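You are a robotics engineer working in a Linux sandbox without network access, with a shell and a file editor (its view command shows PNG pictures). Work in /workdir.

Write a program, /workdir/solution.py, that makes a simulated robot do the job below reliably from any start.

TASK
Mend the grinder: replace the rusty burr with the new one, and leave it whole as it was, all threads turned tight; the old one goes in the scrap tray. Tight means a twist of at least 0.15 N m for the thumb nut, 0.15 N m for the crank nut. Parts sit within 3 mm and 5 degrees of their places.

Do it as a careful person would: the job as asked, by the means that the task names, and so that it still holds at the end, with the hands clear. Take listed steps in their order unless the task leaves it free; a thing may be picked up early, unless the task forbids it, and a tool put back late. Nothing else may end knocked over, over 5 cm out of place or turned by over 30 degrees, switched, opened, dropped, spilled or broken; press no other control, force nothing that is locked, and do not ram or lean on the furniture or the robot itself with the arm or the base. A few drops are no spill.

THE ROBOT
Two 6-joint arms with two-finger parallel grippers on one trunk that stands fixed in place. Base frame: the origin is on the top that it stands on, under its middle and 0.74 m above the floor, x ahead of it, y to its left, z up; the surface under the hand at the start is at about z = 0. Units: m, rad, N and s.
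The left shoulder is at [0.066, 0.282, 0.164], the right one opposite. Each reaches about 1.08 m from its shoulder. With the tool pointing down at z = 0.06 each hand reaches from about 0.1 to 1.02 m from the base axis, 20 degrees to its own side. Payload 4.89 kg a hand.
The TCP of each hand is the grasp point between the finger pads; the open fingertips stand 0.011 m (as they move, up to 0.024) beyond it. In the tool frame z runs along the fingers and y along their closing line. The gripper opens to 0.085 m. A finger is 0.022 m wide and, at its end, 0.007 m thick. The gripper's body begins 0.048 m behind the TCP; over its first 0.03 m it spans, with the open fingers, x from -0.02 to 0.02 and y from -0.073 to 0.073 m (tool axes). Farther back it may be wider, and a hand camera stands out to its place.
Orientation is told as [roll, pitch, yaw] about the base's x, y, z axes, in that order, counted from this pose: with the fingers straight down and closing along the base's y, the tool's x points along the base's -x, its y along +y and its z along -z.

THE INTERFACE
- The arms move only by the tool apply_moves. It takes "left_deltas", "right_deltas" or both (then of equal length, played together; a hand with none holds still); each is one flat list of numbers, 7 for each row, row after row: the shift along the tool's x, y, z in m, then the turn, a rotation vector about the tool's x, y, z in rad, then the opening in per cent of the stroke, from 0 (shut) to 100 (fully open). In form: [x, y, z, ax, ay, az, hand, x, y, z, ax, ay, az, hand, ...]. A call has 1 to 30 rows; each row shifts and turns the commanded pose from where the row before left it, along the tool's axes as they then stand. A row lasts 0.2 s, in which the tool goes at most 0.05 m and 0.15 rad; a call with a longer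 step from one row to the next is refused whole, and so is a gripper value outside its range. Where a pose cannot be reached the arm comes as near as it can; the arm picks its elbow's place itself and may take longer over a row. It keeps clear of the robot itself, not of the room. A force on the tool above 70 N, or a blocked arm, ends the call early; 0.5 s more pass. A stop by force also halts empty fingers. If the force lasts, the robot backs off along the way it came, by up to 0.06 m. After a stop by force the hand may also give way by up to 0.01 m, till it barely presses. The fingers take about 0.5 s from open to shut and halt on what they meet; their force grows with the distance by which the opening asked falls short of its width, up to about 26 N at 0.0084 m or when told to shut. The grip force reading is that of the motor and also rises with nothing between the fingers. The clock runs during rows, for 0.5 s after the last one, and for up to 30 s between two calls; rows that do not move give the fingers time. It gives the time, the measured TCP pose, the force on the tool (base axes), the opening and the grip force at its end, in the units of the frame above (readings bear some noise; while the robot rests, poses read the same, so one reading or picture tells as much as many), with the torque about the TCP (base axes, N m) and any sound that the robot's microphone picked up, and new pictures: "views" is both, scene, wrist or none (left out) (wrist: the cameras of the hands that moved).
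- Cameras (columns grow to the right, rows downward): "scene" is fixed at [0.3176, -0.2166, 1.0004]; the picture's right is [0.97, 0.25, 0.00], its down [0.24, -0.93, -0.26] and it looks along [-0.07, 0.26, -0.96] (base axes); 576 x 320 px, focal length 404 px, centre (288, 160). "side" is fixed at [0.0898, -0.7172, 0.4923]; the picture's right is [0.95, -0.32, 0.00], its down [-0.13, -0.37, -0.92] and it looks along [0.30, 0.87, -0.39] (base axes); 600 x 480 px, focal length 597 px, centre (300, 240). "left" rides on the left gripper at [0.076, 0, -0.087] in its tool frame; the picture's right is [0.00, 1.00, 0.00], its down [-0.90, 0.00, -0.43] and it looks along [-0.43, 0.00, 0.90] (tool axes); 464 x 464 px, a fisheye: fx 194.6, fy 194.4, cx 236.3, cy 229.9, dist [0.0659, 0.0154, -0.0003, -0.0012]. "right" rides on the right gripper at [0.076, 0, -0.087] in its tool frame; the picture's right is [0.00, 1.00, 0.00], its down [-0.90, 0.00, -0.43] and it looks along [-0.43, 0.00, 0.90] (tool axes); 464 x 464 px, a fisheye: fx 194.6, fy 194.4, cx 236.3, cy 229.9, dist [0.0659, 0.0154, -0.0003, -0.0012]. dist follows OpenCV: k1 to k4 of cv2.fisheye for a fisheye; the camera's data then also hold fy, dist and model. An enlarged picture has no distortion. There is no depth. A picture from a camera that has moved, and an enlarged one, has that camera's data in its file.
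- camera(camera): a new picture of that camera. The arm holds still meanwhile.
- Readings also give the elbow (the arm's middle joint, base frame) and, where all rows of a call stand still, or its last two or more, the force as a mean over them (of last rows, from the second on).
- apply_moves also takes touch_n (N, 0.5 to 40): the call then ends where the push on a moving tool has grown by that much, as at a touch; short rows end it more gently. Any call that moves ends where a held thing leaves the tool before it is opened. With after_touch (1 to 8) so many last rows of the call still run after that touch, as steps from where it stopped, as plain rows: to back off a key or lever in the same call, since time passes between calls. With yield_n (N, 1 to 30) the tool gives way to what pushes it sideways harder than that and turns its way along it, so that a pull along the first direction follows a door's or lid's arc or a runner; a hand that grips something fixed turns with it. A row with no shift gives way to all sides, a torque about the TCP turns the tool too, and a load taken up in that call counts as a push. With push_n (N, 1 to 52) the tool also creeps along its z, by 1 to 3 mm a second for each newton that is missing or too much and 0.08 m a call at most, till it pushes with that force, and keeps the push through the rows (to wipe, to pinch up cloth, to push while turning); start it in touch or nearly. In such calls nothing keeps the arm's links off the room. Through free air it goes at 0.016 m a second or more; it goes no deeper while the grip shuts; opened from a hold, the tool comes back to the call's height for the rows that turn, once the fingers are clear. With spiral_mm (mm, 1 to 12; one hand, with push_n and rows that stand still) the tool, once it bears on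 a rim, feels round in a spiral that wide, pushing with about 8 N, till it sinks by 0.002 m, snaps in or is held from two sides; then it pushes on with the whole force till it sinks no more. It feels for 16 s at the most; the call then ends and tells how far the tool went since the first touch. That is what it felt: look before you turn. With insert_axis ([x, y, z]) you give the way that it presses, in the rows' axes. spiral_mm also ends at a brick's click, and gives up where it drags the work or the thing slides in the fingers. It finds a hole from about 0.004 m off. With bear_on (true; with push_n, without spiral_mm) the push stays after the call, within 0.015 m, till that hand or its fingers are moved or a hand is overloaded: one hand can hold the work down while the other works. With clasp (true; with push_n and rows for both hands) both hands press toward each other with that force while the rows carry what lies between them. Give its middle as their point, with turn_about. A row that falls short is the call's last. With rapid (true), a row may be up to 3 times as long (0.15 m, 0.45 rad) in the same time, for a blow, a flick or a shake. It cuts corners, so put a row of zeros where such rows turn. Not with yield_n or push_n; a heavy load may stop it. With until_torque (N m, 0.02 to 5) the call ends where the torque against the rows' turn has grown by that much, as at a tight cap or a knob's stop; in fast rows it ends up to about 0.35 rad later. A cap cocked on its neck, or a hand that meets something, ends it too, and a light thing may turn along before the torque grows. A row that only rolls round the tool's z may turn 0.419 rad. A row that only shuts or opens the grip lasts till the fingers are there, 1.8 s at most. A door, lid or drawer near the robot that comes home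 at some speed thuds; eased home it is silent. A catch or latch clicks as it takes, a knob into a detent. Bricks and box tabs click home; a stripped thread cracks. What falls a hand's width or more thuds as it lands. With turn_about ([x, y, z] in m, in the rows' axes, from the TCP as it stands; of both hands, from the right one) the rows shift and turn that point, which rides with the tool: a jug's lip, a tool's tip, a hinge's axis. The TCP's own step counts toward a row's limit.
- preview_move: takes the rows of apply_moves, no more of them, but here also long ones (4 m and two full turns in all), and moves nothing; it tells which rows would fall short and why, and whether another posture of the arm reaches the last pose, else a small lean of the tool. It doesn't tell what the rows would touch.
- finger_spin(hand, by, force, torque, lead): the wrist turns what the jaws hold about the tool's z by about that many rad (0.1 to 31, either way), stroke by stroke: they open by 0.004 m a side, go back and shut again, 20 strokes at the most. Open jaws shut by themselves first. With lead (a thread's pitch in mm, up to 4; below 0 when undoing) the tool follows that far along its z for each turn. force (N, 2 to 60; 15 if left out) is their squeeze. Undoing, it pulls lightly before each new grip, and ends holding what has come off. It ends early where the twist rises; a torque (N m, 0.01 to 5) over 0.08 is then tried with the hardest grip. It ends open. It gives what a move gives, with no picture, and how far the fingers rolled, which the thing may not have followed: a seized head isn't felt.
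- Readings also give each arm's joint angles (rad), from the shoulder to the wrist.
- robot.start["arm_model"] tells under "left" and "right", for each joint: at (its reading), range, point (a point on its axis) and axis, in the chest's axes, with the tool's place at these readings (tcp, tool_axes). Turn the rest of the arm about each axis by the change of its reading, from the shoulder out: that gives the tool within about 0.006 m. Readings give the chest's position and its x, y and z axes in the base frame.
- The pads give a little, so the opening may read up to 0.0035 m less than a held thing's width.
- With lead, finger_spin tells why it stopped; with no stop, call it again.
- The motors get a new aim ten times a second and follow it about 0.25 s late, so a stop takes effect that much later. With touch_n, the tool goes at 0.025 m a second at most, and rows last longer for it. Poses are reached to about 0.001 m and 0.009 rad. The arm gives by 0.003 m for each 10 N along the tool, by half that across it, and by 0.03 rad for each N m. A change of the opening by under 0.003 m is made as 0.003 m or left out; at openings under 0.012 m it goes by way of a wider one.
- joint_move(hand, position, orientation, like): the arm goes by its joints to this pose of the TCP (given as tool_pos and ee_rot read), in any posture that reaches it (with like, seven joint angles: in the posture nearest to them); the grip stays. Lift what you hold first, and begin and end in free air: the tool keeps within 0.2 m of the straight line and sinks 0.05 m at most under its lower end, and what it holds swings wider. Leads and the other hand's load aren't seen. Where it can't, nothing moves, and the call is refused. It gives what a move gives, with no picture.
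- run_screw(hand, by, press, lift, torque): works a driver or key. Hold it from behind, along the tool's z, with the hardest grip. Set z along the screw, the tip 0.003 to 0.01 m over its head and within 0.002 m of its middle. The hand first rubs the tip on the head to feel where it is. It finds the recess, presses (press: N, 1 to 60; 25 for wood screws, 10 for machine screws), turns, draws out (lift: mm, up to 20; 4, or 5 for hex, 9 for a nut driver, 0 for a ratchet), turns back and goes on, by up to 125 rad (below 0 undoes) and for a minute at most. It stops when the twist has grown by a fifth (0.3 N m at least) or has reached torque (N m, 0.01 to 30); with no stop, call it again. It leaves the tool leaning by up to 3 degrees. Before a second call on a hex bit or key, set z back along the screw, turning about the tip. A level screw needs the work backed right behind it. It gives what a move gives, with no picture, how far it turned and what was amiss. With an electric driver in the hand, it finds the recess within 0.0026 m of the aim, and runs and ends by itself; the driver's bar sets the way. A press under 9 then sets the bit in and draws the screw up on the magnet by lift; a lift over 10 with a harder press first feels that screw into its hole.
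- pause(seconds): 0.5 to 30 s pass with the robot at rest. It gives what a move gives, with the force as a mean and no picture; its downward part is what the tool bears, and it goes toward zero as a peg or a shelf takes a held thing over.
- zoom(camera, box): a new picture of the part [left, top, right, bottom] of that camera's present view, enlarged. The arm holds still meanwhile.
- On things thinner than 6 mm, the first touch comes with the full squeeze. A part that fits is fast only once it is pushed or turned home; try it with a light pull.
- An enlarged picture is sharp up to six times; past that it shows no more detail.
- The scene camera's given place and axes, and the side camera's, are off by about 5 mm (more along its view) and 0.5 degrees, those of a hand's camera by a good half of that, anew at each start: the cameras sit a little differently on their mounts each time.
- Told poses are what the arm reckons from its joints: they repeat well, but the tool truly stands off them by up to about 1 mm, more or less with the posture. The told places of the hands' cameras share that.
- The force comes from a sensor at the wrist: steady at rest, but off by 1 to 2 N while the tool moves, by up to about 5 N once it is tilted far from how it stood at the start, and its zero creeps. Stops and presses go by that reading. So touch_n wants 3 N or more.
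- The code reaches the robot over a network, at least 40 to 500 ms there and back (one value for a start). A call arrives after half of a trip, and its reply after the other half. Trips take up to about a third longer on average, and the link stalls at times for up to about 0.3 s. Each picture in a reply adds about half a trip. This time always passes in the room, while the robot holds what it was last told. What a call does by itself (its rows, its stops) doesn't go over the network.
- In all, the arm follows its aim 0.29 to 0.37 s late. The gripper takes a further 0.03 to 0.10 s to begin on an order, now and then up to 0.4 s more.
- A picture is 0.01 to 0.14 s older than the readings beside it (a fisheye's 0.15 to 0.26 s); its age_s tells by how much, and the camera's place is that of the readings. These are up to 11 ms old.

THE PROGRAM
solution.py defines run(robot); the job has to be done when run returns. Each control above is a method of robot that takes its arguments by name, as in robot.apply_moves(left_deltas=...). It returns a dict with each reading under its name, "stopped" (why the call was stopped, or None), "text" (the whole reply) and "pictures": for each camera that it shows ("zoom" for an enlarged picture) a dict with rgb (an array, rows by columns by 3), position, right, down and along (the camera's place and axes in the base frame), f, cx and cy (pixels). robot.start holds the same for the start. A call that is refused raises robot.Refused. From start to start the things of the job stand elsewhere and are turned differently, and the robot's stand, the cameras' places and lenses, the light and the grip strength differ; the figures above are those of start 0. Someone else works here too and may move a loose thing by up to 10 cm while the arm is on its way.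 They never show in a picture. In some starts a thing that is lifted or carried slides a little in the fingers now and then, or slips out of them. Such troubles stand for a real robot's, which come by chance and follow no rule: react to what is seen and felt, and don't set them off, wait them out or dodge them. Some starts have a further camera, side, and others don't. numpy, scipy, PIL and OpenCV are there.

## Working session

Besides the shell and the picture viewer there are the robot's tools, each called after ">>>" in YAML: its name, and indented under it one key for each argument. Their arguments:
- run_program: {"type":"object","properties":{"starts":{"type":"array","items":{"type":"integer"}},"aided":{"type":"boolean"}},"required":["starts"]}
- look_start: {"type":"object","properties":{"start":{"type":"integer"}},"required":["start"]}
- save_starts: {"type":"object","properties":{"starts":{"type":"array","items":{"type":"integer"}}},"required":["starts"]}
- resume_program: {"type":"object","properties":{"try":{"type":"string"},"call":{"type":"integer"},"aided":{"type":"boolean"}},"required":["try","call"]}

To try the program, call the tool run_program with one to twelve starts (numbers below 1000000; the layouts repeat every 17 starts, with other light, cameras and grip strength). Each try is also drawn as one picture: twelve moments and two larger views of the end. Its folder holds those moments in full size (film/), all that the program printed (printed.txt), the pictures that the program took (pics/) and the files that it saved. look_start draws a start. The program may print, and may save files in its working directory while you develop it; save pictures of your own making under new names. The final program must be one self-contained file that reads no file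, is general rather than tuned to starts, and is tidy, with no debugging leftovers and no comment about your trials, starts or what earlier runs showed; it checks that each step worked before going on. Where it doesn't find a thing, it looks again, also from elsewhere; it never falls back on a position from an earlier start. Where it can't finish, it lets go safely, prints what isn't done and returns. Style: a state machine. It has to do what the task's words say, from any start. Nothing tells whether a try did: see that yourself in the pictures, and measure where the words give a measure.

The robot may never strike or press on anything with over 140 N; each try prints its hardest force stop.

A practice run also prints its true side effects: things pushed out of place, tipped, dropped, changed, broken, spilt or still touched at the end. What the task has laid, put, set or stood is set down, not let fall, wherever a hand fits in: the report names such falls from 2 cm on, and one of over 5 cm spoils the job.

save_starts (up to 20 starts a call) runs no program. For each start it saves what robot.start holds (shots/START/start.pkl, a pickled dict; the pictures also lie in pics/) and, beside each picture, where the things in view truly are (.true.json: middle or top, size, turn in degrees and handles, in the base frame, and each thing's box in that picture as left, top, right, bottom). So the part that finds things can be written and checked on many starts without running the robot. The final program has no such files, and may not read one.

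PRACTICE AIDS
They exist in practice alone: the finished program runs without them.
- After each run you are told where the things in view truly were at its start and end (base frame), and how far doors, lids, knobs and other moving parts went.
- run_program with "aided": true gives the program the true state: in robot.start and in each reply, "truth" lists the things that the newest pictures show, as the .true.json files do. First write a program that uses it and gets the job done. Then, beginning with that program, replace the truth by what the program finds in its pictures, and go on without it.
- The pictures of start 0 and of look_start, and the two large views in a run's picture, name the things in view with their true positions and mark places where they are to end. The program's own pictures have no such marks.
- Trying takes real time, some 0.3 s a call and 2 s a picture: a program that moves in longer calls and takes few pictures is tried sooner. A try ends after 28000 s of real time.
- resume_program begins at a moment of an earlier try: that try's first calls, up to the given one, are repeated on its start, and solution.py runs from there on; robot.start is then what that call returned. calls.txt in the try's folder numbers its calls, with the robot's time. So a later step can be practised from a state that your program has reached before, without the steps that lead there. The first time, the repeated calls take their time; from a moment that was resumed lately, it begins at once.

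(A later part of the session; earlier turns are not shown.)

```bash
cd /workdir && cat src/70_job.py; cat dev/vt.py
```

```text
# ---------------------------------------------------------------- the job

class State(Enum):
    SURVEY = auto()
    CALIBRATE = auto()
    PLAN = auto()
    UNDO_CRANK_NUT = auto()
    UNDO_THUMB_NUT = auto()
    LIFT_OFF = auto()
    SCRAP_OLD_BURR = auto()
    PUT_ON = auto()
    FIT_THUMB_NUT = auto()
    FIT_CRANK_NUT = auto()
    FINAL_CHECK = auto()
    RECOVER = auto()
    SEARCH = auto()
    STAND_UP = auto()
    GIVE_UP = auto()
    DONE = auto()


TAKING_OFF = {CRANK_NUT: State.UNDO_CRANK_NUT, CRANK: State.LIFT_OFF, THUMB_NUTS[0]: State.UNDO_THUMB_NUT,
              THUMB_NUTS[1]: State.UNDO_THUMB_NUT, HOPPER: State.LIFT_OFF, NEW_BURR: State.LIFT_OFF}
PUTTING_ON = {NEW_BURR: State.PUT_ON, HOPPER: State.PUT_ON, THUMB_NUTS[0]: State.FIT_THUMB_NUT,
              THUMB_NUTS[1]: State.FIT_THUMB_NUT, CRANK: State.PUT_ON, CRANK_NUT: State.FIT_CRANK_NUT}
HELD_DOWN_BY = {CRANK: {CRANK_NUT}, HOPPER: {CRANK, *NUTS}, OLD_BURR: {HOPPER, CRANK, *NUTS}, NEW_BURR: {HOPPER, CRANK, *NUTS}}
MOST_TROUBLES, MOST_TROUBLES_IN_A_ROW, MOST_REGRASPS = 24, 6, 10


class Job:
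    """The state machine. Each state's method does its step, checks it and returns the next state."""

    def __init__(self, robot):
        self.link, self.scene = Link(robot), Scene()
        self.poses, self.mounted = self.scene.poses, self.scene.mounted
        self.arms = self.left, self.right = [Arm(self.link, self.scene, side) for side in ('left', 'right')]
        self.left.other, self.right.other = self.right, self.left
        self.eyes = Eyes(self.scene, self.arms)
        self.hands = Hands(self.scene, self.arms, self.eyes)
        self.state, self.part = State.SURVEY, None
        self.crank_turn = None      # how the crank pointed at first, from the box's bar
        self.lost = {}              # parts to look for, with their last known poses
        self.fallen = set()         # parts that have to be stood up in a free place
        self.askew = set()          # mounted parts that have to come off again
        self.out_of_reach = set()   # parts that cannot be got at while the hopper is on
        self.tight = set()
        self.troubles = []
        self.regrasps = 0

    def run(self):
        while self.state is not State.DONE:
            self.step()

    def step(self):
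        try:
            self.state = getattr(self, self.state.name.lower())()
        except Trouble as trouble:
            print(f'{self.state.name}: {trouble}')
            self.troubles.append(self.part)
            spent = len(self.troubles) >= MOST_TROUBLES or self.troubles.count(self.part) >= MOST_TROUBLES_IN_A_ROW
            self.state = State.GIVE_UP if spent else State.RECOVER

    # getting to know the table

    def survey(self):
        self.eyes.survey()
        self.eyes.locate_crank(self.left)
        return State.CALIBRATE

    def calibrate(self):
        for arm in (self.right, self.left):
            self.eyes.calibrate(arm)
        self.eyes.locate_crank(self.left)
        self.eyes.locate(BOARD)
        self.crank_turn = self.poses[CRANK].yaw - self.poses[BOX].yaw
        self.lost[NEW_BURR] = NEW_BURR.lying(np.eye(3), at_height(self.poses[BOARD].p, BOARD_TOP))
        return State.PLAN

    def plan(self):
        """Choose the next step, and the part that it is for, from how things stand."""
        if HOPPER not in self.mounted:
            self.out_of_reach.clear()
        must_go = self.askew | ({OLD_BURR} & self.mounted) | ({HOPPER} if self.out_of_reach else set())
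        must_go = must_go.union(*(HELD_DOWN_BY.get(part, ()) for part in must_go)) & self.mounted
        steps = [(State.SEARCH, part) for part in self.lost if part not in self.out_of_reach]
        steps += [(State.STAND_UP, part) for part in self.fallen - self.out_of_reach]
        steps += [(state, part) for part, state in TAKING_OFF.items() if part in must_go]
        steps += [(State.SCRAP_OLD_BURR, OLD_BURR)] * (not self.scrapped())
        steps += [(state, part) for part, state in PUTTING_ON.items() if not self.fitted(part)]
        state, self.part = steps[0] if steps else (State.FINAL_CHECK, None)
        return state

    def scrapped(self):
        pose = self.poses.get(OLD_BURR)
        return (pose is not None and OLD_BURR.foot(pose) < TRAY_FLOOR + 0.008
                and self.scene.over(TRAY, pose.apply(OLD_BURR.middle), -0.012))

    def fitted(self, part):
        return part in self.mounted and part not in self.askew and (part in self.tight or part not in NUTS)

    # taking apart

    def undo_crank_nut(self):
        self.eyes.locate_crank(self.left)
        self.tight.discard(CRANK_NUT)
        self.secure_crank()
        self.hands.unscrew(self.left, CRANK_NUT)
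        self.hands.free_knob()
        return self.put_aside(self.left)

    def undo_thumb_nut(self):
        arm, _ = self.hands.plan(self.part, self.poses[self.part], [])
        self.eyes.locate(BOX, arm)
        self.tight.discard(self.part)
        self.hands.unscrew(arm, self.part)
        return self.put_aside(arm)

    def lift_off(self):
        return self.put_aside(self.take_from_spindle([]))

    def scrap_old_burr(self):
        self.eyes.locate(TRAY)
        places = self.hands.destinations(OLD_BURR)
        arm = self.take_from_spindle(places) if OLD_BURR in self.mounted else self.fetch(*self.prepare())
        places.sort(key=lambda place: arm.effort(arm.carrying_to(place)))
        self.hands.set_down(arm, choose(places, lambda place: self.hands.work_room(arm, OLD_BURR, arm.hold.inverse(), place),
                                        'way to the tray'))
        return State.PLAN

    def take_from_spindle(self, destinations):
        part = self.part
        arm, _ = self.hands.plan(part, self.poses[part], destinations)
        if part in BURRS:
            self.eyes.locate_spindle(arm)
            self.poses[part] = Pose.upright(at_height(self.poses[SPINDLE].p, self.poses[part].p[2]), self.poses[SPINDLE].yaw)
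        else:
            self.eyes.locate(BOX, arm)
        arm, grasp = self.hands.plan(part, self.poses[part], destinations)
        self.hands.pick(arm, part, grasp, part.width, look=part not in BURRS)
        return arm

    def put_aside(self, arm):
        self.askew.discard(self.part)
        self.hands.park(arm)
        return State.PLAN

    def secure_crank(self):
        """Have the right hand hold the knob, after swinging the crank round to it if need be."""
        yaw = self.hands.knob_yaw()
        if abs(wrap(self.poses[CRANK].yaw - yaw)) > 0.25 or self.hands.knob_room(self.poses[CRANK].yaw) < 0.002:
            if CRANK_NUT not in self.mounted:
                self.askew.add(CRANK)
                raise Trouble('the crank points where its knob cannot be held')
            self.hands.swing_crank(yaw)
        self.hands.hold_knob()

    # putting together

    def prepare(self):
        """The arm and grasp for a loose part; one that cannot be gripped where it lies is moved first."""
        part = self.part
        if part in BURRS and not self.eyes.inspect(part, self.poses[part]):
            raise Trouble(f'the {part.name} is not where it was')
        try:
            return self.hands.plan(part, self.poses[part], self.hands.destinations(part))
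        except NoRoom:
            self.fallen.add(part)
            raise

    def fetch(self, arm, grasp):
        self.hands.pick(arm, self.part, grasp, self.part.width)
        return arm

    def put_on(self):
        """The new burr, the hopper or the crank goes down over the spindle."""
        part = self.part
        self.eyes.locate_spindle(self.left)
        arm, grasp = self.prepare()
        if arm is self.right:
            self.eyes.locate_spindle(arm)
        seat = max(self.hands.destinations(part), key=lambda seat: self.hands.work_room(arm, part, grasp, seat))
        self.hands.insert(self.fetch(arm, grasp), seat, self.scene.entry(part))
        if part is CRANK:
            turn = wrap(self.hands.knob_yaw() - seat.yaw)
            if abs(turn) > 0.15:
                arm.follow([arm.carrying_to(self.poses[CRANK].spun(turn * share)) for share in np.linspace(0.1, 1, 10)])
            self.eyes.point_crank(self.poses[CRANK].yaw)
        return self.check_seat(arm)

    def fit_thumb_nut(self):
        self.eyes.locate(BOX)
        arm = self.bring_nut()
        self.hands.screw_tight(arm, self.part)
        return self.check_seat(arm)

    def fit_crank_nut(self):
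        self.eyes.locate_crank(self.left)
        if CRANK_NUT not in self.mounted:
            self.prepare()
        self.secure_crank()
        self.hands.screw_tight(self.bring_nut(), CRANK_NUT)
        state = self.check_seat(self.left)
        self.hands.free_knob()
        return state

    def bring_nut(self):
        """End with the fingers round the nut on its screw, ready for a stroke; returns the arm."""
        nut_ = self.part
        if nut_ in self.mounted:
            arm, _ = self.hands.plan(nut_, self.poses[nut_], [])
            self.hands.approach_nut(arm, nut_, 2.8 if nut_ is CRANK_NUT else THUMB_NUT_SWING)
        else:
            arm, grasp = self.prepare()
            seat = self.eyes.locate_screw(arm, nut_)
            self.hands.start_nut(self.fetch(arm, grasp), seat)
        return arm

    def check_seat(self, arm):
        part = self.part
        if part in NUTS:
            self.tight.add(part)
        self.hands.let_go(arm, part)
        if not self.scene.seated(part):
            raise Trouble(f'the {part.name} does not seem to be home')
        return State.PLAN

    def final_check(self):
        """Turn the crank back to where it pointed, see that all is in place, and take the hands away."""
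        self.eyes.locate_crank(self.left)
        for _ in range(3):
            if abs(wrap(self.poses[BOX].yaw + self.crank_turn - self.poses[CRANK].yaw)) > 0.06:
                self.hands.swing_crank(self.poses[BOX].yaw + self.crank_turn)
        self.eyes.locate(TRAY)
        self.part = OLD_BURR
        if not (self.eyes.inspect(OLD_BURR, self.poses[OLD_BURR]) and self.scrapped()):
            raise Trouble('the rusty burr is not seen in the tray')
        for arm in self.arms:
            arm.travel(arm.station)
        print('The grinder is mended.')
        return State.DONE

    # when something has gone wrong

    def come_away(self):
        for arm in self.arms:
            self.hands.come_away(arm)
            arm.station = HOMES[arm.side]

    def recover(self):
        """Get clear, set down what is still held, and else look for the part that was being worked on."""
        self.come_away()
        if self.crank_turn is None:
            return State.SURVEY
        holder = next((arm for arm in self.arms if arm.load), None)
        if holder:
            self.hands.park(holder)
        elif self.part in self.poses:
            self.lost[self.part] = self.poses[self.part]
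            if self.part not in self.mounted:
                del self.poses[self.part]
        self.eyes.locate(BOX)
        if holder:
            self.take_stock(self.part)
        return State.PLAN

    def search(self):
        part = self.part
        last, seat = self.poses.get(part, self.lost[part]), self.scene.seat(part)
        guesses = [last] if part.foot(last) < 0.03 or part in self.mounted else []
        if flat_distance(last.p, seat.p) < 0.04 and part not in self.mounted:
            guesses.append(nearest_twin(seat, last, part.period))
        if any(self.eyes.inspect(part, guess) for guess in guesses) or self.eyes.hunt(part, last.apply(part.middle)):
            del self.lost[part]
            self.take_stock(part)
        elif HOPPER in self.mounted and part in NUTS:
            self.mounted.discard(part)
            self.poses.pop(part, None)
            self.out_of_reach.add(part)
        else:
            raise Trouble(f'the {part.name} is nowhere to be seen')
        return State.PLAN

    def take_stock(self, part):
        """Note what has to be done about a part, from the pose that it was last seen in."""
        pose = self.poses[part]
        self.askew.discard(part)
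        if self.scene.hangs(part, pose):
            self.mounted.add(part)
            self.fallen.discard(part)
            if part in NUTS and part not in self.tight:
                self.scene.turns[part] = np.clip(THREAD_TURNS - (pose.p[2] - self.scene.seat(part).p[2]) / PITCH, 0, THREAD_TURNS)
            if not self.scene.seated(part) or self.troubles.count(part) >= 3:
                self.askew.add(part)
        else:
            self.mounted.discard(part)
            self.tight.discard(part)
            if (pose.tilt > 0.55 or part.foot(pose) > 0.03) and not (part is OLD_BURR and self.scrapped()):
                self.fallen.add(part)

    def stand_up(self):
        part = self.part
        self.regrasps += 1
        if self.regrasps > MOST_REGRASPS:
            return State.GIVE_UP
        try:
            self.hands.stand_up(part)
        except NoRoom:
            if HOPPER not in self.mounted or any(arm.load for arm in self.arms):
                raise
            self.out_of_reach.add(part)
            self.lost[part] = self.poses[part]
            return State.PLAN
        self.fallen.discard(part)
        if self.poses[part].tilt > 0.1:
            self.lost[part] = self.poses.pop(part)
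        return State.PLAN

    def give_up(self):
        """Set down what is held, take the hands away and say what is left to do."""
        try:
            self.come_away()
            for arm in self.arms:
                if arm.load:
                    self.hands.park(arm)
            for arm in self.arms:
                arm.travel(arm.station)
        except Trouble as trouble:
            print(f'GIVE_UP: {trouble}')
            for arm in self.arms:
                if arm.load:
                    self.hands.lay_down(arm)
        left = ['the rusty burr is not in the scrap tray'] * (not self.scrapped())
        left += [f'the {part.name} is not fitted' for part in PUTTING_ON if not self.fitted(part)]
        print('Not done: ' + '; '.join(left or ['the final check']))
        return State.DONE


def run(robot):
    Job(robot).run()
import pickle,glob,sys,json,os
for f in sorted(glob.glob('/workdir/src/*.py')): exec(compile(open(f).read(),f,'exec'))
from PIL import Image, ImageDraw
np.set_printoptions(precision=4,suppress=True,linewidth=160)
def load(f,corr=ORIGIN):
    pic,L=pickle.load(open(f,'rb')); v=View(pic,corr); v.L=L; v.pic=pic; return v
def draw(view,outs,scale=1,gain=1.5,label=''):
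    im=np.clip(view.rgb*gain,0,255).astype(np.uint8); im=cv2.resize(im,None,fx=scale,fy=scale,interpolation=cv2.INTER_CUBIC)
    for o,col in zip(outs,[(0,255,0),(0,255,255),(255,0,255),(255,255,0)]*5):
        P=o.points if hasattr(o,'points') else np.atleast_2d(o)
        for u,v in (view.project(P)+0.5)*scale-0.5:
            if abs(u)<5000 and abs(v)<5000: cv2.circle(im,(int(u*16),int(v*16)),16,col,-1,cv2.LINE_AA,4)
    cv2.putText(im,label,(3,14),0,0.5,(255,255,0)); return im
def tile(ims,cols,out='/workdir/tmp/a.png',size=None):
    if size: ims=[cv2.resize(i,(size,int(size*i.shape[0]/i.shape[1])),interpolation=cv2.INTER_AREA) for i in ims]
    h=max(i.shape[0] for i in ims); w=max(i.shape[1] for i in ims); W=np.zeros((h*((len(ims)+cols-1)//cols),w*min(cols,len(ims)),3),np.uint8)
    for k,i in enumerate(ims): W[(k//cols)*h:(k//cols)*h+i.shape[0],(k%cols)*w:(k%cols)*w+i.shape[1]]=i
    Image.fromarray(W).save(out)
def truth0(s):
    T={}
    for f in glob.glob(f'/workdir/shots/{s%17}/pics/*.true.json'):
        for t in json.load(open(f))['things']: T.setdefault(t['name'],t)
    return T
def plan(v,pose,z,x0,x1,y0,y1,ppm=4,gain=1.6,tick=5):
    """plan view in pose's frame (mm), x to the right, y up, with tick grid"""
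    xs=np.arange(x0*ppm,x1*ppm)/ppm/1000; ys=np.arange(y1*ppm,y0*ppm,-1)/ppm/1000
    P=np.stack(np.broadcast_arrays(xs[None],ys[:,None],z),-1)
    im=np.clip(sample(v.rgb,v.project(pose.apply(P)))*gain,0,255).astype(np.uint8).copy()
    for x in range(-1000,1000,tick):
        for y in range(-1000,1000,tick):
            if x0<x<x1 and y0<y<y1: cv2.circle(im,((x-x0)*ppm,(y1-y)*ppm),1 if x and y else 2,(0,255,0) if x%(2*tick)==0 and y%(2*tick)==0 else (0,120,255),-1)
    return im
def vload(f):
    """f = runs/x/v/NNNN_name.pose or NNNN.pkl"""
    d=pickle.load(open(os.path.join(os.path.dirname(f),os.path.basename(f)[:4]+'.pkl'),'rb'))
    v=View(d['pic'],Pose(*d['corr'])); v.tool=Pose(*d['tool']); v.truth=d['truth']; v.tone=d['tone']; v.side=d['side']; v.f=f
    if f.endswith('.pose'): v.fit=Pose(*pickle.load(open(f,'rb')))
    return v
def T_of(v,name,near=None):
    T=[t for t in v.truth if t['name']==name and 'centre' in t]
    if near is not None: T.sort(key=lambda t: flat_distance(t['centre'],near))
    return T[0] if T else None
def bundle(make,x0,sx,items,windows=(6,4,3,2.5,2)):
    """make(x,view,pose)->outline; items=[(view,pose,freedom)]"""
    x0=np.array(x0,float); sx=np.array(sx,float); n=len(x0); u=np.zeros(n+6*len(items))
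    def pl(u,k):
        v,p,fr=items[k]; s=u[n+6*k:n+6*k+6]*fr; q=p@Pose(s[:3],rotation(s[3:])); return make(x0+u[:n]*sx,v,p).placed(q),q
    for w in windows:
        E=[nearest_edges(pl(u,k)[0],items[k][0],w) for k in range(len(items))]
        def res(u):
            r=np.concatenate([((items[k][0].project(pl(u,k)[0].points)-E[k][1])*E[k][0]).sum(1) for k in range(len(items))]); return r
        W=np.concatenate([e[2] for e in E]); r=res(u); J=np.column_stack([(res(u+.01*d)-r)/.01 for d in np.eye(len(u))]); s=np.zeros(len(u))
        for _ in range(5):
            t=.25*W/(1+((r+J@s)/(.3*w))**2); H=J.T@(t[:,None]*J)+np.eye(len(u)); s=-np.linalg.solve(H,J.T@(t*r)+u)
        u=u+s
    print('x mm',((x0+u[:n]*sx)*1000).round(2),'\nsd  ',(np.sqrt(np.diag(np.linalg.inv(H)))[:n]*sx*1000).round(2),'match %.2f'%np.mean(W*(abs(res(u))<1.2)))
    return x0+u[:n]*sx,[pl(u,k) for k in range(len(items))]
```

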